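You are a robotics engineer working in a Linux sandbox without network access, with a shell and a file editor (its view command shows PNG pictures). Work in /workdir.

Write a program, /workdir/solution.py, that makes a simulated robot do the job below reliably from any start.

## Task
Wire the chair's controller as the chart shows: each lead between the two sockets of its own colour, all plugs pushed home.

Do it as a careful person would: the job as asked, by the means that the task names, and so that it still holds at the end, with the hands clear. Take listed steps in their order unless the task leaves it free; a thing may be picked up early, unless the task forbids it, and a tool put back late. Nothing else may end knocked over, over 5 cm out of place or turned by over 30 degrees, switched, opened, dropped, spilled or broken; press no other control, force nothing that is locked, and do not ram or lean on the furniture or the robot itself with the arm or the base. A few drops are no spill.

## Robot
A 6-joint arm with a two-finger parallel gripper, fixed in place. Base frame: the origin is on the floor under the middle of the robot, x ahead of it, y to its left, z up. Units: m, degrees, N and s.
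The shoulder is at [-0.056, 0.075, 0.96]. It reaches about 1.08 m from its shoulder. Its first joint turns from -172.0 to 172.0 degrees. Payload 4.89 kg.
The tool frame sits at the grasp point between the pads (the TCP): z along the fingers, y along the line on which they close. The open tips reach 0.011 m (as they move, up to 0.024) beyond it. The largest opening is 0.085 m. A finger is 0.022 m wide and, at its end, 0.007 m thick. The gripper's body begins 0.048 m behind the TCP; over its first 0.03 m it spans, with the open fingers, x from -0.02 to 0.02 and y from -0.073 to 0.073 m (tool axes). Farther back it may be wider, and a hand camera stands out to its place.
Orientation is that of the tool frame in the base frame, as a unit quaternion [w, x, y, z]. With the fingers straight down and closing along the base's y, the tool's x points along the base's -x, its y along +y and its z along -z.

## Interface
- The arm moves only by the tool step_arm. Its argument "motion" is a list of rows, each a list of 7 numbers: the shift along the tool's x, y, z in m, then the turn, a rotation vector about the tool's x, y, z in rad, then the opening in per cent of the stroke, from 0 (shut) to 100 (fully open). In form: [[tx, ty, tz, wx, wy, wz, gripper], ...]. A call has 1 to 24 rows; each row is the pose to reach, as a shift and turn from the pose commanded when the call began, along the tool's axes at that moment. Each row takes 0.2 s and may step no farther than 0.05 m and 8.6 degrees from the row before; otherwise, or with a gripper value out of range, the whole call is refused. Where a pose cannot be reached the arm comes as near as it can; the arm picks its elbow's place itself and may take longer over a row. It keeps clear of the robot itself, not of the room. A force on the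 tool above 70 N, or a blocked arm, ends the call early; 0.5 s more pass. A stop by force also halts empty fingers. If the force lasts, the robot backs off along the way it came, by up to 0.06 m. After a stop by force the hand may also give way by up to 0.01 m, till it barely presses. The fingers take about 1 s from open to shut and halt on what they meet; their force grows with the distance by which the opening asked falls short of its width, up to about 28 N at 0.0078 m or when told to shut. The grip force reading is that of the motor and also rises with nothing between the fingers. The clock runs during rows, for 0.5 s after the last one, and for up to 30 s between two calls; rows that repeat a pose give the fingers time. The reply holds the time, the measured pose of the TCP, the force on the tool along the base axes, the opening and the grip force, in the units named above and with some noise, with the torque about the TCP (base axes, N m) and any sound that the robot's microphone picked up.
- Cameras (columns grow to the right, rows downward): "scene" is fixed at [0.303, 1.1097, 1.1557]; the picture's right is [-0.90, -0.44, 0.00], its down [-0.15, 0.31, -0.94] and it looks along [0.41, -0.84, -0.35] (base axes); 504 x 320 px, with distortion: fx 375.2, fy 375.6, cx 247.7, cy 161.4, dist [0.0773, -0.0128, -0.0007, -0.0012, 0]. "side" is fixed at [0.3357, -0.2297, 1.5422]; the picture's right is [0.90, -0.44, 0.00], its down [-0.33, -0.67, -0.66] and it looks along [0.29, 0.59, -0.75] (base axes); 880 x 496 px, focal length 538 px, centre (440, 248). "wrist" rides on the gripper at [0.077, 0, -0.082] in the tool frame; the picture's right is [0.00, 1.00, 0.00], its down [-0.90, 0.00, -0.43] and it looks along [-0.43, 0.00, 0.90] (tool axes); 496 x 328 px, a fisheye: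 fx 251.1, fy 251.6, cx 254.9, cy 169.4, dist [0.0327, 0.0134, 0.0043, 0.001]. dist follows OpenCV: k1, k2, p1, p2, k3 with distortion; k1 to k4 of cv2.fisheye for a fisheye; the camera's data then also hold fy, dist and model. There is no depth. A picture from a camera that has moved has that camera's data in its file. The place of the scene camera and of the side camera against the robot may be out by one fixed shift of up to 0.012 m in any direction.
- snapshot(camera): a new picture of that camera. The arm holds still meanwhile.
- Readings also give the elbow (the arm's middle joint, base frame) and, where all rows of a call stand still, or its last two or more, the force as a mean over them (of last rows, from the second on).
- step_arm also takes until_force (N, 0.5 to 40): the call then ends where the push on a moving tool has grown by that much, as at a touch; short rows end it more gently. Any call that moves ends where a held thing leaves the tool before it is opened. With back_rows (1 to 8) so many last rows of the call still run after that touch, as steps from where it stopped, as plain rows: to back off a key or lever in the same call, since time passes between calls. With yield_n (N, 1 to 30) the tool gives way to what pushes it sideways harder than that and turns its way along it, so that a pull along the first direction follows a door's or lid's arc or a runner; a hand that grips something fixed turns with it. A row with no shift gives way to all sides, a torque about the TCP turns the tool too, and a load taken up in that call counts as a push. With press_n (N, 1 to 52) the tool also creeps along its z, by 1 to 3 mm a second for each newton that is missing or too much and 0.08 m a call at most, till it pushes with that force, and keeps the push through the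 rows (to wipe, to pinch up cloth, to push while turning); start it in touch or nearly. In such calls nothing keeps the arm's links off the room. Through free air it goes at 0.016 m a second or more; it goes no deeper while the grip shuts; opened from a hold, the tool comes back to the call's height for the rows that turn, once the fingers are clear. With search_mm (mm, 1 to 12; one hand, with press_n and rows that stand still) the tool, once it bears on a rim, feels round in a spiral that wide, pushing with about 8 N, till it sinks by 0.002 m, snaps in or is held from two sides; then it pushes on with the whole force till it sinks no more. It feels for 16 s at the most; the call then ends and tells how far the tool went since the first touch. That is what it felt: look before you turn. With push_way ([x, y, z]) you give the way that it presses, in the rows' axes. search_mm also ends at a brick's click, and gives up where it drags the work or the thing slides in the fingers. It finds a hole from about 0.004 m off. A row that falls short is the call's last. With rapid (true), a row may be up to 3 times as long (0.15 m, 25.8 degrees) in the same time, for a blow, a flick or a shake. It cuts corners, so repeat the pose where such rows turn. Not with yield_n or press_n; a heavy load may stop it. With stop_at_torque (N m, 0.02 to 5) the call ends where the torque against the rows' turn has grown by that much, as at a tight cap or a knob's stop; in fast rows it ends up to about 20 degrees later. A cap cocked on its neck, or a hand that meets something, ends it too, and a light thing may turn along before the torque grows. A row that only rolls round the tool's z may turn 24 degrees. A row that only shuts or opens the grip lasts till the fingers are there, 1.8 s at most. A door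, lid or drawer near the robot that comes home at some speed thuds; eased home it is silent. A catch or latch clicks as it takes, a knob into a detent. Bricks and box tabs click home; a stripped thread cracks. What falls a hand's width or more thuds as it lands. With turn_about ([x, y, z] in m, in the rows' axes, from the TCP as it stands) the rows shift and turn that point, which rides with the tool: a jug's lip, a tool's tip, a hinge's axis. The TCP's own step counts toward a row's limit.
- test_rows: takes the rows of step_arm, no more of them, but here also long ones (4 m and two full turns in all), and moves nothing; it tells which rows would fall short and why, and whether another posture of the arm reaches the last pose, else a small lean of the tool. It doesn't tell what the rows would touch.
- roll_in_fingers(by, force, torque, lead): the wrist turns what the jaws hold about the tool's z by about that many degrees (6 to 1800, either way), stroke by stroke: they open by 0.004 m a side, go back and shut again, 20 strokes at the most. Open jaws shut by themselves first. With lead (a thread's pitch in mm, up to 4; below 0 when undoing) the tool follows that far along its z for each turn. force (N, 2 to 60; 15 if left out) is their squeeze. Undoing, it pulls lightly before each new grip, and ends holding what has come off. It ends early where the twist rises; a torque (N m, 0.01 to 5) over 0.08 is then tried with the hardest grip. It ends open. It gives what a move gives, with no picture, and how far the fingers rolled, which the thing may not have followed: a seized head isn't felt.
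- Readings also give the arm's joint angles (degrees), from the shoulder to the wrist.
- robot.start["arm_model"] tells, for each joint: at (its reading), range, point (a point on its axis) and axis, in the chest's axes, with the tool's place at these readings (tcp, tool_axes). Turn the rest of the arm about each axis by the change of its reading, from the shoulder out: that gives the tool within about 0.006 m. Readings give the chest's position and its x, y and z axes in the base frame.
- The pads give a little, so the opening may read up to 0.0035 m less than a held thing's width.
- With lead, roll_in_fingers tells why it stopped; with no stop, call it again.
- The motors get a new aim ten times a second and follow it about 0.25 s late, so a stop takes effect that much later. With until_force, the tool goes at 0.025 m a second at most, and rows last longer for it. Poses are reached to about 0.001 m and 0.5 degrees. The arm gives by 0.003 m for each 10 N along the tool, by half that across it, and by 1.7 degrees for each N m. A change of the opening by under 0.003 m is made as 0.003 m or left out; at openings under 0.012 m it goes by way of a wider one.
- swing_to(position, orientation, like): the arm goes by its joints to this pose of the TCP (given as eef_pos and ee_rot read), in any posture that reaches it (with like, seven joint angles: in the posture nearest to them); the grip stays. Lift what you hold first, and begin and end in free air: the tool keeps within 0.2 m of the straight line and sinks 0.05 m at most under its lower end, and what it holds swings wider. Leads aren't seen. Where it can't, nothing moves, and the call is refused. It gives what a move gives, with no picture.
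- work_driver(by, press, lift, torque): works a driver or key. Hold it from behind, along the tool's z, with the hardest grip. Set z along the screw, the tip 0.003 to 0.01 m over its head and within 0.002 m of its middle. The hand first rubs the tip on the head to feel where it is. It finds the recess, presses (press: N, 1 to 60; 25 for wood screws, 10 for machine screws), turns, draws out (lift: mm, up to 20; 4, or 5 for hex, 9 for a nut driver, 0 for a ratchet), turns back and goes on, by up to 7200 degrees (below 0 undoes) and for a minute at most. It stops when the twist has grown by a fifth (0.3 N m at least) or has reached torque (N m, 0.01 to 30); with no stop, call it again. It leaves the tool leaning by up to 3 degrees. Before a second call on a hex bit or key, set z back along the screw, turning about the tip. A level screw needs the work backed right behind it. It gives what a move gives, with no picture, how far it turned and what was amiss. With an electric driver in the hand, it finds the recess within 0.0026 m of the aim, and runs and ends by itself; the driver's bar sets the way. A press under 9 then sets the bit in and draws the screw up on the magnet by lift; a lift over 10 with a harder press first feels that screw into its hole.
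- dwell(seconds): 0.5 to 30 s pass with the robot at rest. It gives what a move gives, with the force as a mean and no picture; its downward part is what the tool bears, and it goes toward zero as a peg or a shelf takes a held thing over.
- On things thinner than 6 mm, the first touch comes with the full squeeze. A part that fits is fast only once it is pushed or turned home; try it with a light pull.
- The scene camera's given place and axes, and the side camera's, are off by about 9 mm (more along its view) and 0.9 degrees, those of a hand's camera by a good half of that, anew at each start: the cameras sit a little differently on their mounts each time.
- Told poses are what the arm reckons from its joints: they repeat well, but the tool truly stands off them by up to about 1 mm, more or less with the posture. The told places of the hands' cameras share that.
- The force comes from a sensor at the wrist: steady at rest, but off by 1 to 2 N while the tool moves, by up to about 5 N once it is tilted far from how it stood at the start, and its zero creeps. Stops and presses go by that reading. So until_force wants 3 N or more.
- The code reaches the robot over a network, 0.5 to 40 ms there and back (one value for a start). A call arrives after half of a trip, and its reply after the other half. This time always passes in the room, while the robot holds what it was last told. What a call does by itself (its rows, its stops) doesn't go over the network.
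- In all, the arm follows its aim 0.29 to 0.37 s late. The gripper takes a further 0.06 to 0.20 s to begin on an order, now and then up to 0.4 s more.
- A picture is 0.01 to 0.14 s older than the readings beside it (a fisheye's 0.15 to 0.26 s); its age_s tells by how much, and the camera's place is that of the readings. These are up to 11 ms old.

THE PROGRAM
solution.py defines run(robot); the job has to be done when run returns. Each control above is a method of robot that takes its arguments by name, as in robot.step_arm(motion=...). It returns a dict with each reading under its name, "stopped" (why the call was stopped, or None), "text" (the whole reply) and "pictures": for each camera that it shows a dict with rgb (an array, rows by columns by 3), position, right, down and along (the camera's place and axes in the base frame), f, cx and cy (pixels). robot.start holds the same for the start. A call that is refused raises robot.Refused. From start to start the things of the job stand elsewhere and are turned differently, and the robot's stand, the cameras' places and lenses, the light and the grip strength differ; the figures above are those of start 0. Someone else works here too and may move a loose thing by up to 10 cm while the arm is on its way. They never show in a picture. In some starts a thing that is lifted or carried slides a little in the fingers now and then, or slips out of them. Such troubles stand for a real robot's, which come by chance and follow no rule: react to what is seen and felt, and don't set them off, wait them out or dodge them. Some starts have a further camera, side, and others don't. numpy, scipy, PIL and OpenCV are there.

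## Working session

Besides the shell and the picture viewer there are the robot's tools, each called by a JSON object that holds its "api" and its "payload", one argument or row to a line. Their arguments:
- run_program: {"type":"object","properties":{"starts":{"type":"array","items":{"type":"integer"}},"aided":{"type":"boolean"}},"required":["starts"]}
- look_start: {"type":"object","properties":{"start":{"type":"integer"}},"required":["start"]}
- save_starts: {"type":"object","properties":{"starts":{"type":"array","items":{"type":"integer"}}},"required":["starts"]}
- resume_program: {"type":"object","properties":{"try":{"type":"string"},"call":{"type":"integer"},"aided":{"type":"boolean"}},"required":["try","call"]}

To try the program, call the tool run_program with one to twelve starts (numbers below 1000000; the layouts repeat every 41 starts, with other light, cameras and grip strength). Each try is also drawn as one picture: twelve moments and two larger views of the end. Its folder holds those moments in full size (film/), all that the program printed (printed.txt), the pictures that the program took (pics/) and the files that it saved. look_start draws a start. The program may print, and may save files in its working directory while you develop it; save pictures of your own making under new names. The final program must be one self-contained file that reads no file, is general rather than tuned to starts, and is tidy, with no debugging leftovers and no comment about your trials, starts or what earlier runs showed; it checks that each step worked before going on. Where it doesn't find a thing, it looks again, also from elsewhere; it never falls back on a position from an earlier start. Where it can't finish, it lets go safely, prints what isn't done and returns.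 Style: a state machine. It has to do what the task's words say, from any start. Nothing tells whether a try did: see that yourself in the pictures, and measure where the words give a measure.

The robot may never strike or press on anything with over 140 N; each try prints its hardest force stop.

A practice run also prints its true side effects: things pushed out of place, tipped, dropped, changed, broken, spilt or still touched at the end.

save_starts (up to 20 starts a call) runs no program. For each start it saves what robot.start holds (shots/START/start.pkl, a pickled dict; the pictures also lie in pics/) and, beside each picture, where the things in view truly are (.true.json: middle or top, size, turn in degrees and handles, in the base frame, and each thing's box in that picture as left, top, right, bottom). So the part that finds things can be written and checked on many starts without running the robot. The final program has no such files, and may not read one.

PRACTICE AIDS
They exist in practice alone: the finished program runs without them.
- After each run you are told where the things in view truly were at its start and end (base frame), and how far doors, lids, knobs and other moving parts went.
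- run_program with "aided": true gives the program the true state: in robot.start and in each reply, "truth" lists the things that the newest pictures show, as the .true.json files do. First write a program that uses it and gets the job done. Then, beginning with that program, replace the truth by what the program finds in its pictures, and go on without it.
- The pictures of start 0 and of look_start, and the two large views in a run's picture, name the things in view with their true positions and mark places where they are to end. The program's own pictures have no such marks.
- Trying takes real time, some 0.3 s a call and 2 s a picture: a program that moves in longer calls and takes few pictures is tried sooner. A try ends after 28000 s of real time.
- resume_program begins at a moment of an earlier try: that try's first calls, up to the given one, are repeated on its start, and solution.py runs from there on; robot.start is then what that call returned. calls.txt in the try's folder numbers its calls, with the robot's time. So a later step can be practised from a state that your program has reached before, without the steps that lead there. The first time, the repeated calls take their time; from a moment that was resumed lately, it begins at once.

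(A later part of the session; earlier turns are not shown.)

```bash
cd /workdir && ls -la . src runs && cat build.py && cat src/a_base.py src/b_view.py
```

```text
.:
total 92
drwxr-xr-x  8 agent agent  4096 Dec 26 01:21 .
drwxr-xr-x 22 root  root   4096 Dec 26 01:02 ..
-rw-r--r--  1 agent agent  3371 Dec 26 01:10 ba1.py
-rw-r--r--  1 agent agent   376 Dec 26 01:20 build.py
-rw-r--r--  1 agent agent  1242 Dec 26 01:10 devlib.py
-rw-r--r--  1 agent agent 12308 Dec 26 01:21 lib.py
drwxr-xr-x  2 agent agent  4096 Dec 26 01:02 pics
drwxr-xr-x 30 agent agent  4096 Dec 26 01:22 runs
drwxr-xr-x 22 agent agent  4096 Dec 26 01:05 shots
-rw-r--r--  1 agent agent 19374 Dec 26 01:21 solution.py
drwxr-xr-x  2 agent agent  4096 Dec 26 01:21 src
drwxr-xr-x  3 agent agent  4096 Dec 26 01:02 start0
-rw-r--r--  1 agent agent   632 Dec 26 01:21 t1.py
drwxr-xr-x  2 agent agent  4096 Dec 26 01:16 tmp
-rw-r--r--  1 agent agent   780 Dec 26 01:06 tools_sheet.py

runs:
total 120
drwxr-xr-x 30 agent agent 4096 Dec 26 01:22 .
drwxr-xr-x  8 agent agent 4096 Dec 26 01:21 ..
drwxr-xr-x  3 agent agent 4096 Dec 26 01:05 002_start1
drwxr-xr-x  4 agent agent 4096 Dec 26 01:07 003_start0
drwxr-xr-x  4 agent agent 4096 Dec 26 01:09 004_start0
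drwxr-xr-x  4 agent agent 4096 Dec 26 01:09 004_start41
drwxr-xr-x  4 agent agent 4096 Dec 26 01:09 004_start82
drwxr-xr-x  4 agent agent 4096 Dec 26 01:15 005_start0
drwxr-xr-x  4 agent agent 4096 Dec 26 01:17 006_start1
drwxr-xr-x  4 agent agent 4096 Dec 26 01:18 006_start10
drwxr-xr-x  4 agent agent 4096 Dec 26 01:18 006_start11
drwxr-xr-x  4 agent agent 4096 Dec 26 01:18 006_start12
drwxr-xr-x  4 agent agent 4096 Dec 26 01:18 006_start2
drwxr-xr-x  4 agent agent 4096 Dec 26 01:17 006_start3
drwxr-xr-x  4 agent agent 4096 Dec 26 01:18 006_start4
drwxr-xr-x  4 agent agent 4096 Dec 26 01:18 006_start5
drwxr-xr-x  4 agent agent 4096 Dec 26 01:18 006_start6
drwxr-xr-x  4 agent agent 4096 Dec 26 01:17 006_start7
drwxr-xr-x  4 agent agent 4096 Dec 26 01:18 006_start8
drwxr-xr-x  4 agent agent 4096 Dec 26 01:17 006_start9
drwxr-xr-x  4 agent agent 4096 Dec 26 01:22 007_start1
drwxr-xr-x  4 agent agent 4096 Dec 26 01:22 007_start10
drwxr-xr-x  4 agent agent 4096 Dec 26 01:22 007_start12
drwxr-xr-x  4 agent agent 4096 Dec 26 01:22 007_start13
drwxr-xr-x  4 agent agent 4096 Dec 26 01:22 007_start15
drwxr-xr-x  4 agent agent 4096 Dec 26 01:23 007_start18
drwxr-xr-x  4 agent agent 4096 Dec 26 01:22 007_start19
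drwxr-xr-x  4 agent agent 4096 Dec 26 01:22 007_start4
drwxr-xr-x  4 agent agent 4096 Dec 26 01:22 007_start47
drwxr-xr-x  4 agent agent 4096 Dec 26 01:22 007_start8

src:
total 40
drwxr-xr-x 2 agent agent 4096 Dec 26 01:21 .
drwxr-xr-x 8 agent agent 4096 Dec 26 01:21 ..
-rw-r--r-- 1 agent agent 1780 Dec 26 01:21 a_base.py
-rw-r--r-- 1 agent agent 1659 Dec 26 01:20 b_view.py
-rw-r--r-- 1 agent agent 9135 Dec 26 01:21 c_sockets.py
-rw-r--r-- 1 agent agent 3785 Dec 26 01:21 f_arm.py
-rw-r--r-- 1 agent agent 1186 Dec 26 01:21 y_debug.py
-rw-r--r-- 1 agent agent 1829 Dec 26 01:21 z_job.py
import glob,sys,re
final='final' in sys.argv
out=''
for f in sorted(glob.glob('/workdir/src/*.py')):
    if final and 'debug' in f: continue
    for l in open(f):
        if final and l.rstrip().endswith('#D'): continue
        out+=l
out=re.sub(r'\n{4,}','\n\n\n',out).rstrip('\n')+'\n'
open('/workdir/'+('solution.py' if 'lib' not in sys.argv else 'lib.py'),'w').write(out)
"""Wire the chair's controller: plug every lead into the two sockets of its colour.

Only the wrist camera is used. The socket frames serve as landmarks that fix both the
sockets' places and the camera's true mount. Plugs are found by colour and located by
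fitting a shape model. The job itself is the state machine in class Job.
"""
import itertools

import cv2
import numpy as np
from scipy import ndimage
from scipy.optimize import least_squares, linear_sum_assignment
from scipy.spatial.transform import Rotation

COLOURS = ('red', 'blue', 'yellow', 'green', 'white')
UP = np.array([0.0, 0.0, 1.0])

# The work, in metres.
BENCH_GUESS = 0.74            # rough height of the bench, for the first look only
SOCKET_HEIGHT = 0.0423        # socket axis over the bench
UNIT_HEIGHT = 0.085           # no unit stands taller over the bench
FRAME = (0.026, 0.022, 0.003)  # coloured frame round a socket: width, height, stroke
LABEL = (0.038, 0.0105, 0.018)  # label over it: width, height, rise of its middle

# The gripper, in metres.
STROKE = 0.085
FINGER_WIDTH = 0.022
FINGER_THICKNESS = 0.007
TIP_REACH = 0.0232            # of the nearly shut fingers beyond the TCP


def unit(v):
    return v / (np.linalg.norm(v, axis=-1, keepdims=True) + 1e-12)


def turn(axis, degrees):
    return Rotation.from_euler(axis, degrees, degrees=True).as_matrix()


def rotvec(R):
    return Rotation.from_matrix(R).as_rotvec()


def from_rotvec(w):
    return Rotation.from_rotvec(w).as_matrix()


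def hand(heading, lean):
    """Tool axes with the fingers down, leaning forward; the camera is on the near side."""
    return turn('z', heading) @ turn('y', -lean) @ np.diag([-1.0, 1.0, -1.0])


def heading_of(direction):
    return float(np.degrees(np.arctan2(direction[1], direction[0])))


# ---------------------------------------------------------------- pictures

class View:
    """One picture of the wrist camera with its fisheye model."""

    def __init__(self, picture, mount):
        self.image = np.asarray(picture['rgb'], np.float32)
        self.size = np.array(self.image.shape[1::-1])
        self.focal = np.array([picture['f'], picture['fy']])
        self.centre = np.array([picture['cx'], picture['cy']])
        self.dist = np.asarray(picture['dist'], float)
        u, _, vt = np.linalg.svd(np.array([picture[k] for k in ('right', 'down', 'along')]).T)
        self.told = np.array(picture['position'], float), u @ vt
        self.remount(mount)

    def remount(self, mount):
        """Apply the camera's shift and turn on its mount, both in its own axes."""
        place, axes = self.told
        self.place, self.axes = place + axes @ mount[:3], axes @ from_rotvec(mount[3:])

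    def project(self, points):
        q = (points - self.place) @ self.axes
        r = np.hypot(q[..., 0], q[..., 1]) + 1e-12
        angle = np.arctan2(r, q[..., 2])
        a2, k = angle * angle, self.dist
        bent = angle * (1 + a2 * (k[0] + a2 * (k[1] + a2 * (k[2] + a2 * k[3]))))
        return q[..., :2] * (bent / r)[..., None] * self.focal + self.centre

    def inside(self, pixels, margin=1):
        return np.all((pixels >= margin) & (pixels <= self.size - 1 - margin), axis=-1)

    def sample(self, image, pixels, how=cv2.INTER_LINEAR):
        """Values of an image of this view at a two-dimensional array of pixels."""
        return cv2.remap(image, pixels.astype(np.float32), None, how, borderMode=cv2.BORDER_REPLICATE)
```

```bash
cd /workdir && cat src/c_sockets.py src/f_arm.py src/y_debug.py src/z_job.py
```

```text
# ---------------------------------------------------------------- sockets

def socket_template(step, with_label):
    """Zero-mean pattern of a socket's print, and the band of the front that it covers."""
    width, height, stroke = FRAME
    rim = 0.003 if with_label else 0.0014
    reach = (LABEL[0] / 2 + 0.002, LABEL[2] + LABEL[1] / 2) if with_label else (width / 2 + rim, height / 2 + rim)
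    nu, nv = (int(r / step) + 1 for r in reach)
    u, v = np.meshgrid(np.arange(-nu, nu + 1) * step, np.arange(-nv, nv + 1) * step)
    out = np.maximum(abs(u) - width / 2, abs(v) - height / 2)
    ink = np.clip((stroke / 2 - abs(out + stroke / 2)) / step + 0.5, 0, 1)
    if with_label:
        ink = np.maximum(ink, 0.8 * ((abs(u) < LABEL[0] / 2) & (abs(v - LABEL[2]) < LABEL[1] / 2)))
        ink = cv2.GaussianBlur(ink, (0, 0), 0.001 / step)
        band = 1.0 * ((out > -stroke - 0.0015) & (v > -height / 2 - 0.006))
    else:
        band = np.clip((stroke / 2 + rim - abs(out + stroke / 2)) / step + 0.5, 0, 1)
    pattern = (ink - (ink * band).sum() / band.sum()) * band
    return (pattern / np.linalg.norm(pattern)).astype(np.float32), band.astype(np.float32)


def match_front(view, middle, across, spans, step, with_label):
    """Match the socket's print on an upright plane, within +-spans of the point middle.

    Returns the contrast and the correlation for each place tried, and these places."""
    pattern, band = socket_template(step, with_label)
    half_v, half_u = (n // 2 for n in pattern.shape)
    nu, nv = int(spans[0] / step) + half_u, int(spans[1] / step) + half_v
    u, v = np.meshgrid(np.arange(-nu, nu + 1) * step, np.arange(-nv, nv + 1) * step)
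    points = middle + u[..., None] * across + v[..., None] * UP
    pixels = view.project(points)
    front = view.sample(view.image, pixels, cv2.INTER_CUBIC) - 100

    def correlate(image, kernel):
        return cv2.matchTemplate(np.ascontiguousarray(image), kernel, cv2.TM_CCORR)

    contrast = np.sqrt(sum(correlate(front[..., k], pattern) ** 2 for k in range(3)))
    spread = correlate((front ** 2).sum(-1), band) - sum(
        correlate(front[..., k], band) ** 2 for k in range(3)) / band.sum()
    whole = correlate(1 - view.inside(pixels).astype(np.float32), band) < 0.5
    score = whole * contrast / np.sqrt(np.maximum(spread, 0) + 30 * band.sum())
    return contrast, score, points[half_v:-half_v, half_u:-half_u]


def spot_sockets(view, height):
    """Rough places of all that looks like a socket at this height, the best first."""
    spots = []
    for ahead in np.arange(0.15, 0.62, 0.012):
        middle = np.array([view.place[0] + ahead, view.place[1], height])
        _, score, points = match_front(view, middle, np.array([0.0, 1.0, 0.0]),
                                       (min(1.7 * ahead, 0.65), 0.006), 0.0013, True)
        peaks = (score > 0.7) & (score == ndimage.maximum_filter(score, (21, 21)))
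        spots += zip(score[peaks], points[peaks])
    kept = []
    for score, point in sorted(spots, key=lambda s: -s[0]):
        point = view.place + (point - view.place) * (height - view.place[2]) / (point[2] - view.place[2])
        if all(np.linalg.norm(point - other) > 0.03 for _, other in kept):
            kept.append((score, point))
    return kept


def sockets_in_line(spots):
    """The places of those spots that make the best straight row facing the robot."""
    scores = np.array([s for s, _ in spots])
    points = np.array([p for _, p in spots]).reshape(-1, 3)
    best = np.zeros(len(spots), bool)
    for a, b in itertools.combinations(points[:12], 2):
        way = unit(b - a)
        near = abs((points - a) @ np.cross(way, UP)) < 0.008
        if abs(way[1]) > 0.85 and (scores[near] ** 3).sum() > (scores[best] ** 3).sum():
            best = near
    return points[best]


class Row:
    """The upright front of the row of units and the sockets in it."""

    def __init__(self, places):
        self.places = places
        self.colours = []
        self.align()

    def align(self):
        self.middle = self.places.mean(0)
        slope = np.polyfit(self.places[:, 1], self.places[:, 0], 1)[0]
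        self.into = unit(np.array([1.0, -slope, 0.0]))
        self.across = np.cross(UP, self.into)
        self.heading = heading_of(self.into)
        self.bench = self.middle[2] - SOCKET_HEIGHT

    def point(self, across=0.0, before=0.0, above=0.0):
        return self.middle + across * self.across - before * self.into + above * UP

    def before(self, points):
        """Distance of points in front of the units."""
        return (self.middle - points) @ self.into

    def along(self, points):
        return (points - self.middle) @ self.across

    def collect(self, views):
        """Take as sockets all that these close views show of them on the front."""
        spots = []
        for view in views:
            middle = self.point(self.along(view.place))
            _, score, points = match_front(view, middle, self.across, (0.15, 0.016), 0.0008, True)
            peaks = (score > 0.55) & (score == ndimage.maximum_filter(score, (45, 45)))
            for point in points[peaks]:
                found = self.find_frame(view, point, 0.003)
                if found:
                    spots.append(found)
        places = []
        for _, point in sorted(spots, key=lambda s: -s[0]):
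            if all(np.linalg.norm(point - other) > 0.025 for other in places):
                places.append(point)
        if len(places) < 2 * len(COLOURS):
            return False
        self.places = np.array(places)
        return True

    def find_frame(self, view, place, span):
        """Correlation and exact middle of a frame near this place, or None."""
        sight = place - view.place
        if np.linalg.norm(sight) > 0.3 or unit(sight) @ self.into < 0.5:
            return None
        step = 0.00025 if span < 0.004 else 0.0005
        contrast, score, points = match_front(view, place, self.across, (span, span), step, False)
        fit = contrast * (score > 0.9 * score.max())
        j, i = np.unravel_index(fit.argmax(), fit.shape)
        if score[j, i] < 0.6 or not (0 < j < fit.shape[0] - 1 and 0 < i < fit.shape[1] - 1):
            return None

        def vertex(a, b, c):
            return step * np.clip(0.5 * (a - c) / min(a + c - 2 * b, -1e-6), -1, 1)

        return score[j, i], points[j, i] + vertex(*contrast[j, i - 1:i + 2]) * self.across \
            + vertex(*contrast[j - 1:j + 2, i]) * UP

    def adjust(self, views, mount):
        """Fit the sockets' places and the camera's mount (changed in place) to all views.

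        Returns the typical misfit in pixels."""
        for span in (0.012, 0.006, 0.002):
            seen = []
            for view in views:
                found = [self.find_frame(view, place, span) for place in self.places]
                which = [k for k, f in enumerate(found) if f]
                if which:
                    seen.append((view, which, view.project(np.array([found[k][1] for k in which]))))
            if len(seen) < 4:
                return np.inf

            def misfit(x):
                places = x[6:].reshape(-1, 3)
                errors = []
                for view, which, pixels in seen:
                    view.remount(x[:6])
                    errors.append((view.project(places[which]) - pixels).ravel())
                line = np.polyval(np.polyfit(places[:, 1], places[:, 0], 1), places[:, 1])
                return np.concatenate(errors + [(places[:, 0] - line) / 0.001, x[:3] / 0.02, x[3:6] / 0.03,
                                                (places[:, 2] - places[:, 2].mean()) / 0.001])

            fit = least_squares(misfit, np.r_[mount, self.places.ravel()], loss='soft_l1', f_scale=0.5,
                                x_scale=0.001, max_nfev=25)
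            mount[:] = fit.x[:6]
            for view in views:
                view.remount(mount)
            self.places = fit.x[6:].reshape(-1, 3)
            self.align()
        counts = np.bincount(np.concatenate([which for _, which, _ in seen]), minlength=len(self.places))
        level = abs(self.places[:, 2] - np.median(self.places[:, 2])) < 0.002
        self.places = self.places[(counts > 0) & level]
        dbg('counts', counts, level)  #D
        return float(np.median(abs(fit.fun[:2 * counts.sum()])))

    def frame_colours(self, views):
        """The colour of each socket's frame in the view that faces it best."""
        width, height, stroke = FRAME
        run = np.linspace(-0.007, 0.007, 8)[:, None]
        ring = np.concatenate([run * UP + side * (width - stroke) / 2 * self.across for side in (-1, 1)]
                              + [run * self.across + side * (height - stroke) / 2 * UP for side in (-1, 1)])
        colours = []
        for place in self.places:
            near = sorted(views, key=lambda v: np.linalg.norm(v.place - place))
            view = next((v for v in near if self.find_frame(v, place, 0.002)), near[0])
            colours.append(np.median(view.sample(view.image, view.project(place + ring[None]))[0], 0))
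        return np.array(colours)


# ---------------------------------------------------------------- the arm

class Reach:
    """How far the arm is from full stretch, worked out from its joint axes."""

    def __init__(self, start):
        model = start['arm_model']
        points = np.array(model['point']) + start['chest position']
        axes = np.array(model['axis'])
        tcp, along = np.array(model['tcp']) + start['chest position'], np.array(model['tool_axes'][2])
        normal = axes[1]

        def in_plane(v):
            return np.linalg.norm(v - (v @ normal) * normal)

        wrist = points[5] + ((points[6] - points[5]) @ axes[5]) * axes[5]
        self.base = np.array([*points[0][:2], points[1][2]])
        self.stretch = in_plane(points[3] - points[1]) + in_plane(points[4] - points[3])
        self.tool = (tcp - wrist) @ along
        self.aside = (wrist - self.base) @ normal
        self.link = (wrist - points[4]) @ unit(np.cross(along, normal))

    def spare(self, place, axes):
        """By how many metres the arm could stretch further at this pose of the tool."""
        wrist = place - self.tool * axes[:, 2] - self.base
        radius = max(np.hypot(wrist[0], wrist[1]), abs(self.aside))
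        angle = np.arctan2(wrist[1], wrist[0]) - np.arcsin(self.aside / radius)
        normal = np.array([-np.sin(angle), np.cos(angle), 0.0])
        end = wrist - self.aside * normal - self.link * unit(np.cross(axes[:, 2], normal))
        return self.stretch - np.linalg.norm(end)


class Arm:
    """Moves the tool to poses given in the base frame and keeps the newest readings."""

    def __init__(self, robot):
        self.robot = robot
        self.reach = Reach(robot.start)
        self.mount = np.zeros(6)
        self.opening = STROKE
        self.note(robot.start)

    def note(self, reply):
        self.reply = reply
        self.place = np.array(reply['eef_pos'], float)
        w, x, y, z = reply['ee_rot']
        self.axes = Rotation.from_quat([x, y, z, w]).as_matrix()
        self.force = np.array(reply.get('mean force', reply['contact_force']), float)
        self.width = reply['gripper_width']
        self.stopped = reply['stopped']

    def send(self, poses, **options):
        """One call through these poses, each a place and axes in the base frame."""
        grip = 100 * self.opening / STROKE
        rows = [[*map(float, (place - self.place) @ self.axes),
                 *map(float, rotvec(self.axes.T @ axes)), grip] for place, axes in poses]
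        self.note(self.robot.step_arm(motion=rows, **options))
        log_move(self, poses[-1], options)  #D
        return not self.stopped

    def move(self, place, axes=None, step=0.045, rest=1, **options):
        """Go straight to a pose, easing in and out; False if the robot stopped short."""
        axes = self.axes if axes is None else axes
        shift, twist = place - self.place, rotvec(axes @ self.axes.T)
        rows = int(max(np.linalg.norm(shift) / step, np.linalg.norm(twist) / 0.14)) + 1
        if rows > 20:
            return (self.move(self.place + shift / 2, from_rotvec(twist / 2) @ self.axes, step, 0, **options)
                    and self.move(place, axes, step, rest, **options))
        shares = np.cumsum([0.5] + [1.0] * (rows - 1) + [0.5] + [0.0] * rest) / rows
        return self.send([(self.place + s * shift, from_rotvec(s * twist) @ self.axes) for s in shares], **options)

    def shift(self, by, **options):
        return self.move(self.place + by, **options)

    def grip(self, opening):
        self.opening = opening
        return self.send([(self.place, self.axes)] * 3)

    def look(self, tag=''):
        reply = self.robot.snapshot(camera='wrist')
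        log_look(self, reply, tag)  #D
        return View(reply['pictures']['wrist'], self.mount)


import pickle, time, zlib
SHOTS = []
T0 = time.time()
SKIP = ('time_s', 'eef_pos', 'ee_rot', 'contact_force', 'moment', 'gripper_width', 'finger_force', 'joint angles', 'elbow', 'chest position', 'chest axes', 'mean force')
CALLS = [0]
def log_move(arm, pose, options):
    L = arm.reply; CALLS[0] += 1
    extra = [l for l in L['text'].split('\n') if l.split(':')[0] not in SKIP and not l.startswith('joints allow')]
    print('    mv', CALLS[0], 't', L['time_s'], L['eef_pos'], 'err', np.round((arm.place - pose[0]) * 1e3, 1), np.round(np.degrees(rotvec(arm.axes @ pose[1].T)), 1), 'F', np.round(arm.force, 1), 'w', L['gripper_width'], options or '', extra or '')
def log_look(arm, reply, tag):
    CALLS[0] += 1
    SHOTS.append(dict(pic=reply['pictures']['wrist'], truth=reply.get('truth'), tag=tag, place=arm.place, axes=arm.axes, mount=arm.mount.copy(), width=arm.width, call=CALLS[0]))
    print('    look', len(SHOTS) - 1, tag)
def dump(extra=None):
    pickle.dump(dict(shots=SHOTS, extra=extra), open('shots.pkl', 'wb'))
    print('real time', round(time.time() - T0))
def dbg(*a):
    print('  #', *[np.round(x, 4) if isinstance(x, (np.ndarray, float)) else x for x in a])


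def run(robot):
    arm = Arm(robot)
    arm.move(np.array([0.57, 0.28, 0.97]), hand(0, 35))
    places = sockets_in_line(spot_sockets(arm.look('survey'), BENCH_GUESS + SOCKET_HEIGHT))
    row = Row(places); dbg(places)
    mid = np.median(row.along(places))
    views = []
    for s in (0.30, 0.15, 0, -0.15, -0.30):
        arm.move(row.point(mid + s, 0.05, 0.068), hand(row.heading, 40)); views.append(arm.look('row'))
    ok = row.collect(views); dbg(ok, row.places)
    for s, b, h, yaw, lean in ((-0.07, 0.05, 0.075, 40, 30), (0.07, 0.05, 0.075, -40, 30), (0, 0.06, 0.095, 0, 62), (0, 0.05, 0.075, 0, 5)):
        arm.move(row.point(mid + s, b, h), hand(row.heading + yaw, lean)); views.append(arm.look('calib'))
    e = row.adjust(views, arm.mount)
    o = np.argsort(row.places[:, 1])
    print('RESULT', round(e, 3), np.round(arm.mount * 1e3, 1), np.round(row.middle, 4), round(row.heading, 2), np.round(np.diff(row.places[o, 1]) * 1e3, 1), np.round(row.before(row.places[o]) * 1e3, 1), np.round((row.places[o, 2] - row.middle[2]) * 1e3, 1))
    for s in (0.22, 0, -0.22):
        arm.move(row.point(mid + s, 0.09, 0.19), hand(0, 0)); arm.look('top')
    T = {}
    for cam in ('scene', 'side'):
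        for t in robot.snapshot(camera=cam)['truth']:
            if 'plug' in t['name']: T[tuple(t['centre'])] = t
    arm.opening = 0.05
    for c, t in sorted(T.items(), key=lambda k: k[0][1]):
        c = np.array(c); h = t['yaw'] + 90
        for d, lean in (([-0.015, 0.0, 0.085], 15), ([-0.015, 0.0, 0.055], 20)):
            p = c + turn('z', h) @ d
            if row.before(p) < 0.045: p[2] = max(p[2], 0.85)
            while arm.reach.spare(p, hand(h, lean)) < 0.01 and lean < 40: lean += 5
            arm.move(p, hand(h, lean)); arm.look('plug')
        arm.shift(0.05 * UP)
    dump(dict(row=vars(row), T=T))
```

```bash
cd /workdir && cat devlib.py t1.py; ls runs/007_start18 runs/007_start1 runs/007_start1/pics; grep -v '^    mv\|^    look' runs/007_start18/printed.txt | head -50; cat runs/007_start1/pics/001_wrist.json
```

```text
import numpy as np, cv2, pickle
from scipy.spatial.transform import Rotation as Rot
class Cam:
    def __init__(s,p,fix=np.zeros(6)):
        s.p=p; s.rgb=p['rgb']; s.k=np.array(p['dist'],float); s.f=np.array([p['f'],p['fy']]); s.c=np.array([p['cx'],p['cy']])
        R=np.array([p['right'],p['down'],p['along']],float).T
        u,_,vt=np.linalg.svd(R); s.R0=u@vt; s.t0=np.array(p['position'],float); s.set(fix)
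    def set(s,fix):
        s.t=s.t0+s.R0@fix[:3]; s.R=s.R0@Rot.from_rotvec(fix[3:]).as_matrix(); return s
    def project(s,X):
        q=(np.asarray(X)-s.t)@s.R; r=np.hypot(q[...,0],q[...,1])+1e-12; th=np.arctan2(r,q[...,2]); t2=th*th
        d=th*(1+t2*(s.k[0]+t2*(s.k[1]+t2*(s.k[2]+t2*s.k[3]))))
        return q[...,:2]*(d/r)[...,None]*s.f+s.c
    def rays(s,uv):
        m=(np.asarray(uv,float)-s.c)/s.f; d=np.hypot(m[...,0],m[...,1])+1e-12; th=d.copy()
        for _ in range(8):
            t2=th*th; th=d/(1+t2*(s.k[0]+t2*(s.k[1]+t2*(s.k[2]+t2*s.k[3]))))
        q=np.concatenate([m*(np.sin(th)/d)[...,None],np.cos(th)[...,None]],-1)
        return q@s.R.T
    def warp(s,X,img=None):
        uv=s.project(X).astype(np.float32)
        return cv2.remap(s.rgb if img is None else img,uv[...,0],uv[...,1],cv2.INTER_CUBIC)
from lib import *
import pickle,time
for st in range(1,13):
    S=pickle.load(open(f'runs/006_start{st}/explore3.pkl','rb'))
    v=View(S[1]['pictures']['wrist'],np.zeros(6))
    t=time.time(); sp=spot_sockets(v,0.7823); P=sockets_in_line(sp)
    inl=[any((p==q).all() for q in P) for s,p in sp]
    o=np.argsort(P[:,1]); a=np.polyfit(P[:,1],P[:,0],1)
    print(st,round(time.time()-t,1),len(P),'x',P[:,0].mean().round(3),'yaw',np.degrees(a[0]).round(1),'y0',P[o[0],1].round(3),np.round(np.diff(P[o,1])*1e3),'in',np.round(sorted([s for (s,p),i in zip(sp,inl) if i]),2),'out',np.round([s for (s,p),i in zip(sp,inl) if not i][:3],2))
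runs/007_start1:
calls.txt
film
film.png
pics
printed.txt
solution.py

runs/007_start1/pics:
000_scene.json
000_scene.png
000_side.json
000_side.png
000_wrist.json
000_wrist.png
002_wrist.json
002_wrist.png
005_wrist.json
005_wrist.png
007_wrist.json
007_wrist.png
009_wrist.json
009_wrist.png
012_wrist.json
012_wrist.png
014_wrist.json
014_wrist.png
016_wrist.json
016_wrist.png
019_wrist.json
019_wrist.png
021_wrist.json
021_wrist.png
024_wrist.json
024_wrist.png

runs/007_start18:
calls.txt
film
film.png
pics
printed.txt
shots.pkl
solution.py
  # [[ 0.7876 -0.0745  0.7823]
 [ 0.7896  0.2158  0.7823]
 [ 0.7896  0.1755  0.7823]
 [ 0.7896  0.3354  0.7823]
 [ 0.7896  0.2951  0.7823]
 [ 0.7896  0.2561  0.7823]
 [ 0.7856  0.44    0.7823]]
  # False [[ 0.7876 -0.0745  0.7823]
 [ 0.7896  0.2158  0.7823]
 [ 0.7896  0.1755  0.7823]
 [ 0.7896  0.3354  0.7823]
 [ 0.7896  0.2951  0.7823]
 [ 0.7896  0.2561  0.7823]
 [ 0.7856  0.44    0.7823]]
RESULT inf [0. 0. 0. 0. 0. 0.] [0.7887 0.2348 0.7823] 0.07 [250.   40.3  40.3  39.   40.3 104.6] [ 1.6 -0.8 -0.8 -0.9 -0.9 -1.   2.9] [-0. -0. -0. -0. -0. -0. -0.]
real time 38cat: runs/007_start1/pics/001_wrist.json: No such file or directory
```

View /workdir/start0/pics/000_side.png

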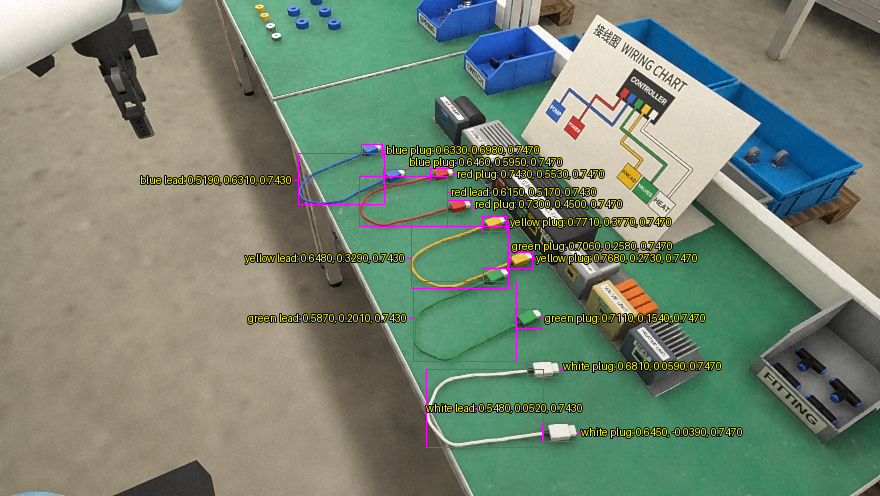

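```bash
cd /workdir && cat runs/007_start1/pics/005_wrist.json; cat >> devlib.py <<'EOF'
import json, glob
from PIL import Image
def load_pics(d):
    out=[]
    for f in sorted(glob.glob(d+'/pics/*_wrist.png'))[1:]:
        j=json.load(open(f[:-4]+'.json')); j['rgb']=np.array(Image.open(f).convert('RGB')); out.append(j)
    return out
def sheet(imgs,name,cols=3,flip=True,scale=1):
    imgs=[np.clip(i,0,255).astype(np.uint8) for i in imgs]
    if flip: imgs=[i[::-1,::-1] for i in imgs]
    H=max(i.shape[0] for i in imgs); W=max(i.shape[1] for i in imgs)
    rows=(len(imgs)+cols-1)//cols
    S=np.zeros((rows*(H+2),cols*(W+2),3),np.uint8)
    for k,i in enumerate(imgs):
        if i.ndim==2: i=np.stack([i]*3,-1)
        r,c=divmod(k,cols); S[r*(H+2):r*(H+2)+i.shape[0],c*(W+2):c*(W+2)+i.shape[1]]=i
    if scale!=1: S=cv2.resize(S,None,fx=scale,fy=scale,interpolation=cv2.INTER_CUBIC if scale>1 else cv2.INTER_AREA)
    Image.fromarray(S).save(name)
EOF
python3 - <<'EOF'
from devlib import *
P=load_pics('runs/007_start18')
print(len(P),P[0].keys())
sheet([p['rgb'] for p in P[:12]],'tmp/a.png',3)
EOF
```

```text
{"position": [0.6593, 0.6329, 0.8633], "right": [0.0302, 0.9995, 0.0012], "down": [0.4159, -0.0137, 0.9093], "along": [0.9089, -0.0269, -0.4162], "f": 251.1, "cx": 254.9, "cy": 169.4, "fy": 251.6, "dist": [0.0327, 0.0134, 0.0043, 0.001], "model": "fisheye", "age_s": 0.243}33 dict_keys(['position', 'right', 'down', 'along', 'f', 'cx', 'cy', 'fy', 'dist', 'model', 'age_s', 'rgb'])
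```

View /workdir/tmp/a.png

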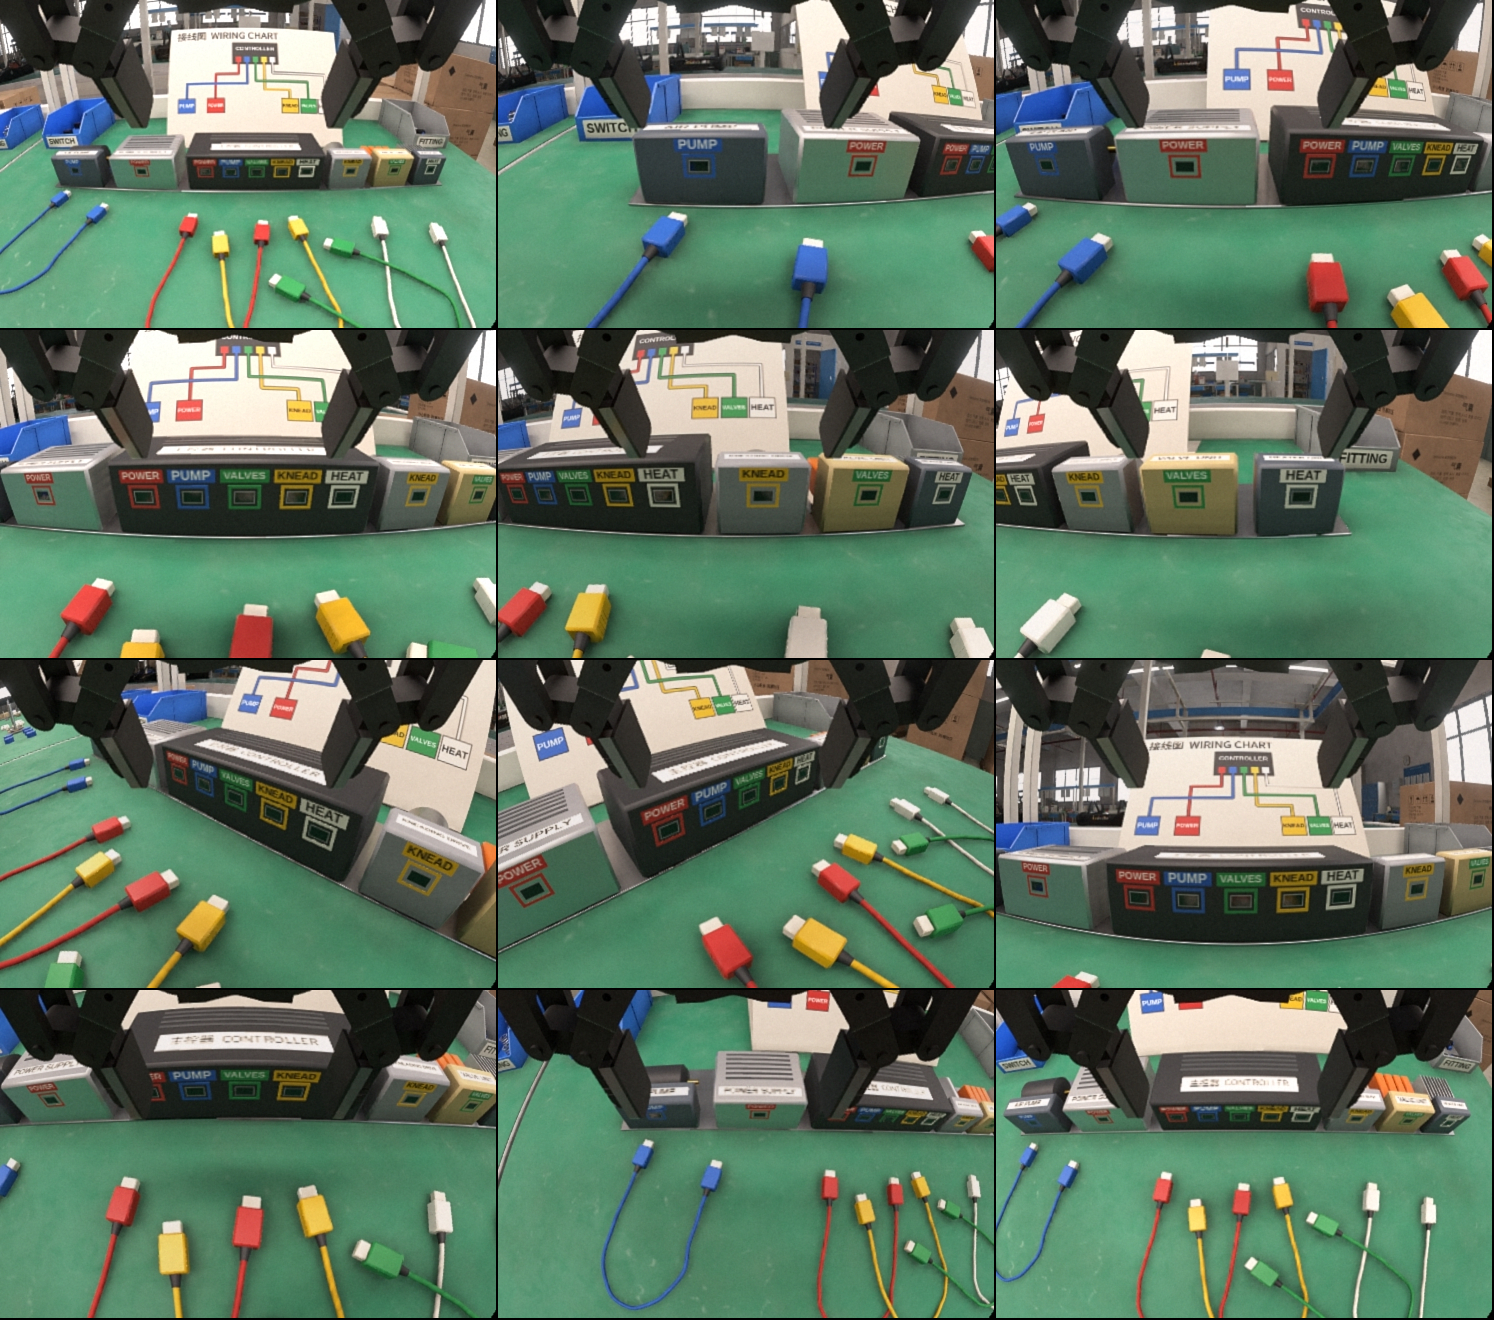

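```bash
cd /workdir && python3 - <<'EOF'
import pickle,glob,numpy as np
S=pickle.load(open('runs/005_start0/shots.pkl','rb'))
S=S['shots'] if isinstance(S,dict) else S
print(type(S),len(S))
for s in S[:14]:
    print({k:(v if k in('tag',) else type(v).__name__) for k,v in s.items()} if isinstance(s,dict) else s)
    break
for s in S:
    if s.get('tag') in('front','in'):
        print(s['tag'],[t for t in s['truth'] if 'plug' in t['name']][:2]); break
import json
for st in range(20):
    T={}
    for f in glob.glob(f'shots/{st}/pics/*.true.json'):
        j=json.load(open(f)); j=j if isinstance(j,list) else j.get('things',j)
        for t in j:
            if 'plug' in t['name']: T[tuple(t['centre'])]=t
    print(st,len(T),sorted(set(c[2] for c in T)),set(tuple(t['size']) for t in T.values()), set(k for t in T.values() for k in t))
EOF
```

```text
<class 'list'> 92
{'stopped': 'NoneType', 'text': 'str', 'taken': 'str', 'truth': 'list', 'pictures': 'dict', 'last': 'dict', 'tag': 'side'}
front [{'name': 'red plug', 'centre': [0.784, 0.434, 0.782], 'size': [0.02, 0.014, 0.04], 'yaw': -90.0, 'tilt': 90, 'foot_top_z': [0.775, 0.789]}, {'name': 'red plug', 'centre': [0.743, 0.553, 0.747], 'size': [0.02, 0.014, 0.04], 'yaw': -97.0, 'tilt': 90, 'foot_top_z': [0.74, 0.754]}]
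0 10 [0.747] {(0.02, 0.014, 0.04)} {'tilt', 'foot_top_z', 'box', 'centre', 'yaw', 'name', 'size'}
1 10 [0.747] {(0.02, 0.014, 0.04)} {'tilt', 'foot_top_z', 'box', 'centre', 'yaw', 'name', 'size'}
2 10 [0.747] {(0.02, 0.014, 0.04)} {'tilt', 'foot_top_z', 'box', 'centre', 'yaw', 'name', 'size'}
3 10 [0.747] {(0.02, 0.014, 0.04)} {'tilt', 'foot_top_z', 'box', 'centre', 'yaw', 'name', 'size'}
4 10 [0.747] {(0.02, 0.014, 0.04)} {'tilt', 'foot_top_z', 'box', 'centre', 'yaw', 'name', 'size'}
5 10 [0.747] {(0.02, 0.014, 0.04)} {'tilt', 'foot_top_z', 'box', 'centre', 'yaw', 'name', 'size'}
6 10 [0.747] {(0.02, 0.014, 0.04)} {'tilt', 'foot_top_z', 'box', 'centre', 'yaw', 'name', 'size'}
7 10 [0.747] {(0.02, 0.014, 0.04)} {'tilt', 'foot_top_z', 'box', 'centre', 'yaw', 'name', 'size'}
8 10 [0.747] {(0.02, 0.014, 0.04)} {'tilt', 'foot_top_z', 'box', 'centre', 'yaw', 'name', 'size'}
9 10 [0.747] {(0.02, 0.014, 0.04)} {'tilt', 'foot_top_z', 'box', 'centre', 'yaw', 'name', 'size'}
10 10 [0.747] {(0.02, 0.014, 0.04)} {'tilt', 'foot_top_z', 'box', 'centre', 'yaw', 'name', 'size'}
11 10 [0.747] {(0.02, 0.014, 0.04)} {'tilt', 'foot_top_z', 'box', 'centre', 'yaw', 'name', 'size'}
12 10 [0.747] {(0.02, 0.014, 0.04)} {'tilt', 'foot_top_z', 'box', 'centre', 'yaw', 'name', 'size'}
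13 10 [0.747] {(0.02, 0.014, 0.04)} {'tilt', 'foot_top_z', 'box', 'centre', 'yaw', 'name', 'size'}
14 10 [0.747] {(0.02, 0.014, 0.04)} {'tilt', 'foot_top_z', 'box', 'centre', 'yaw', 'name', 'size'}
15 10 [0.747] {(0.02, 0.014, 0.04)} {'tilt', 'foot_top_z', 'box', 'centre', 'yaw', 'name', 'size'}
16 10 [0.747] {(0.02, 0.014, 0.04)} {'tilt', 'foot_top_z', 'box', 'centre', 'yaw', 'name', 'size'}
17 10 [0.747] {(0.02, 0.014, 0.04)} {'tilt', 'foot_top_z', 'box', 'centre', 'yaw', 'name', 'size'}
18 10 [0.747, 0.748] {(0.02, 0.014, 0.04)} {'tilt', 'foot_top_z', 'box', 'centre', 'yaw', 'name', 'size'}
19 10 [0.747] {(0.02, 0.014, 0.04)} {'tilt', 'foot_top_z', 'box', 'centre', 'yaw', 'name', 'size'}
```

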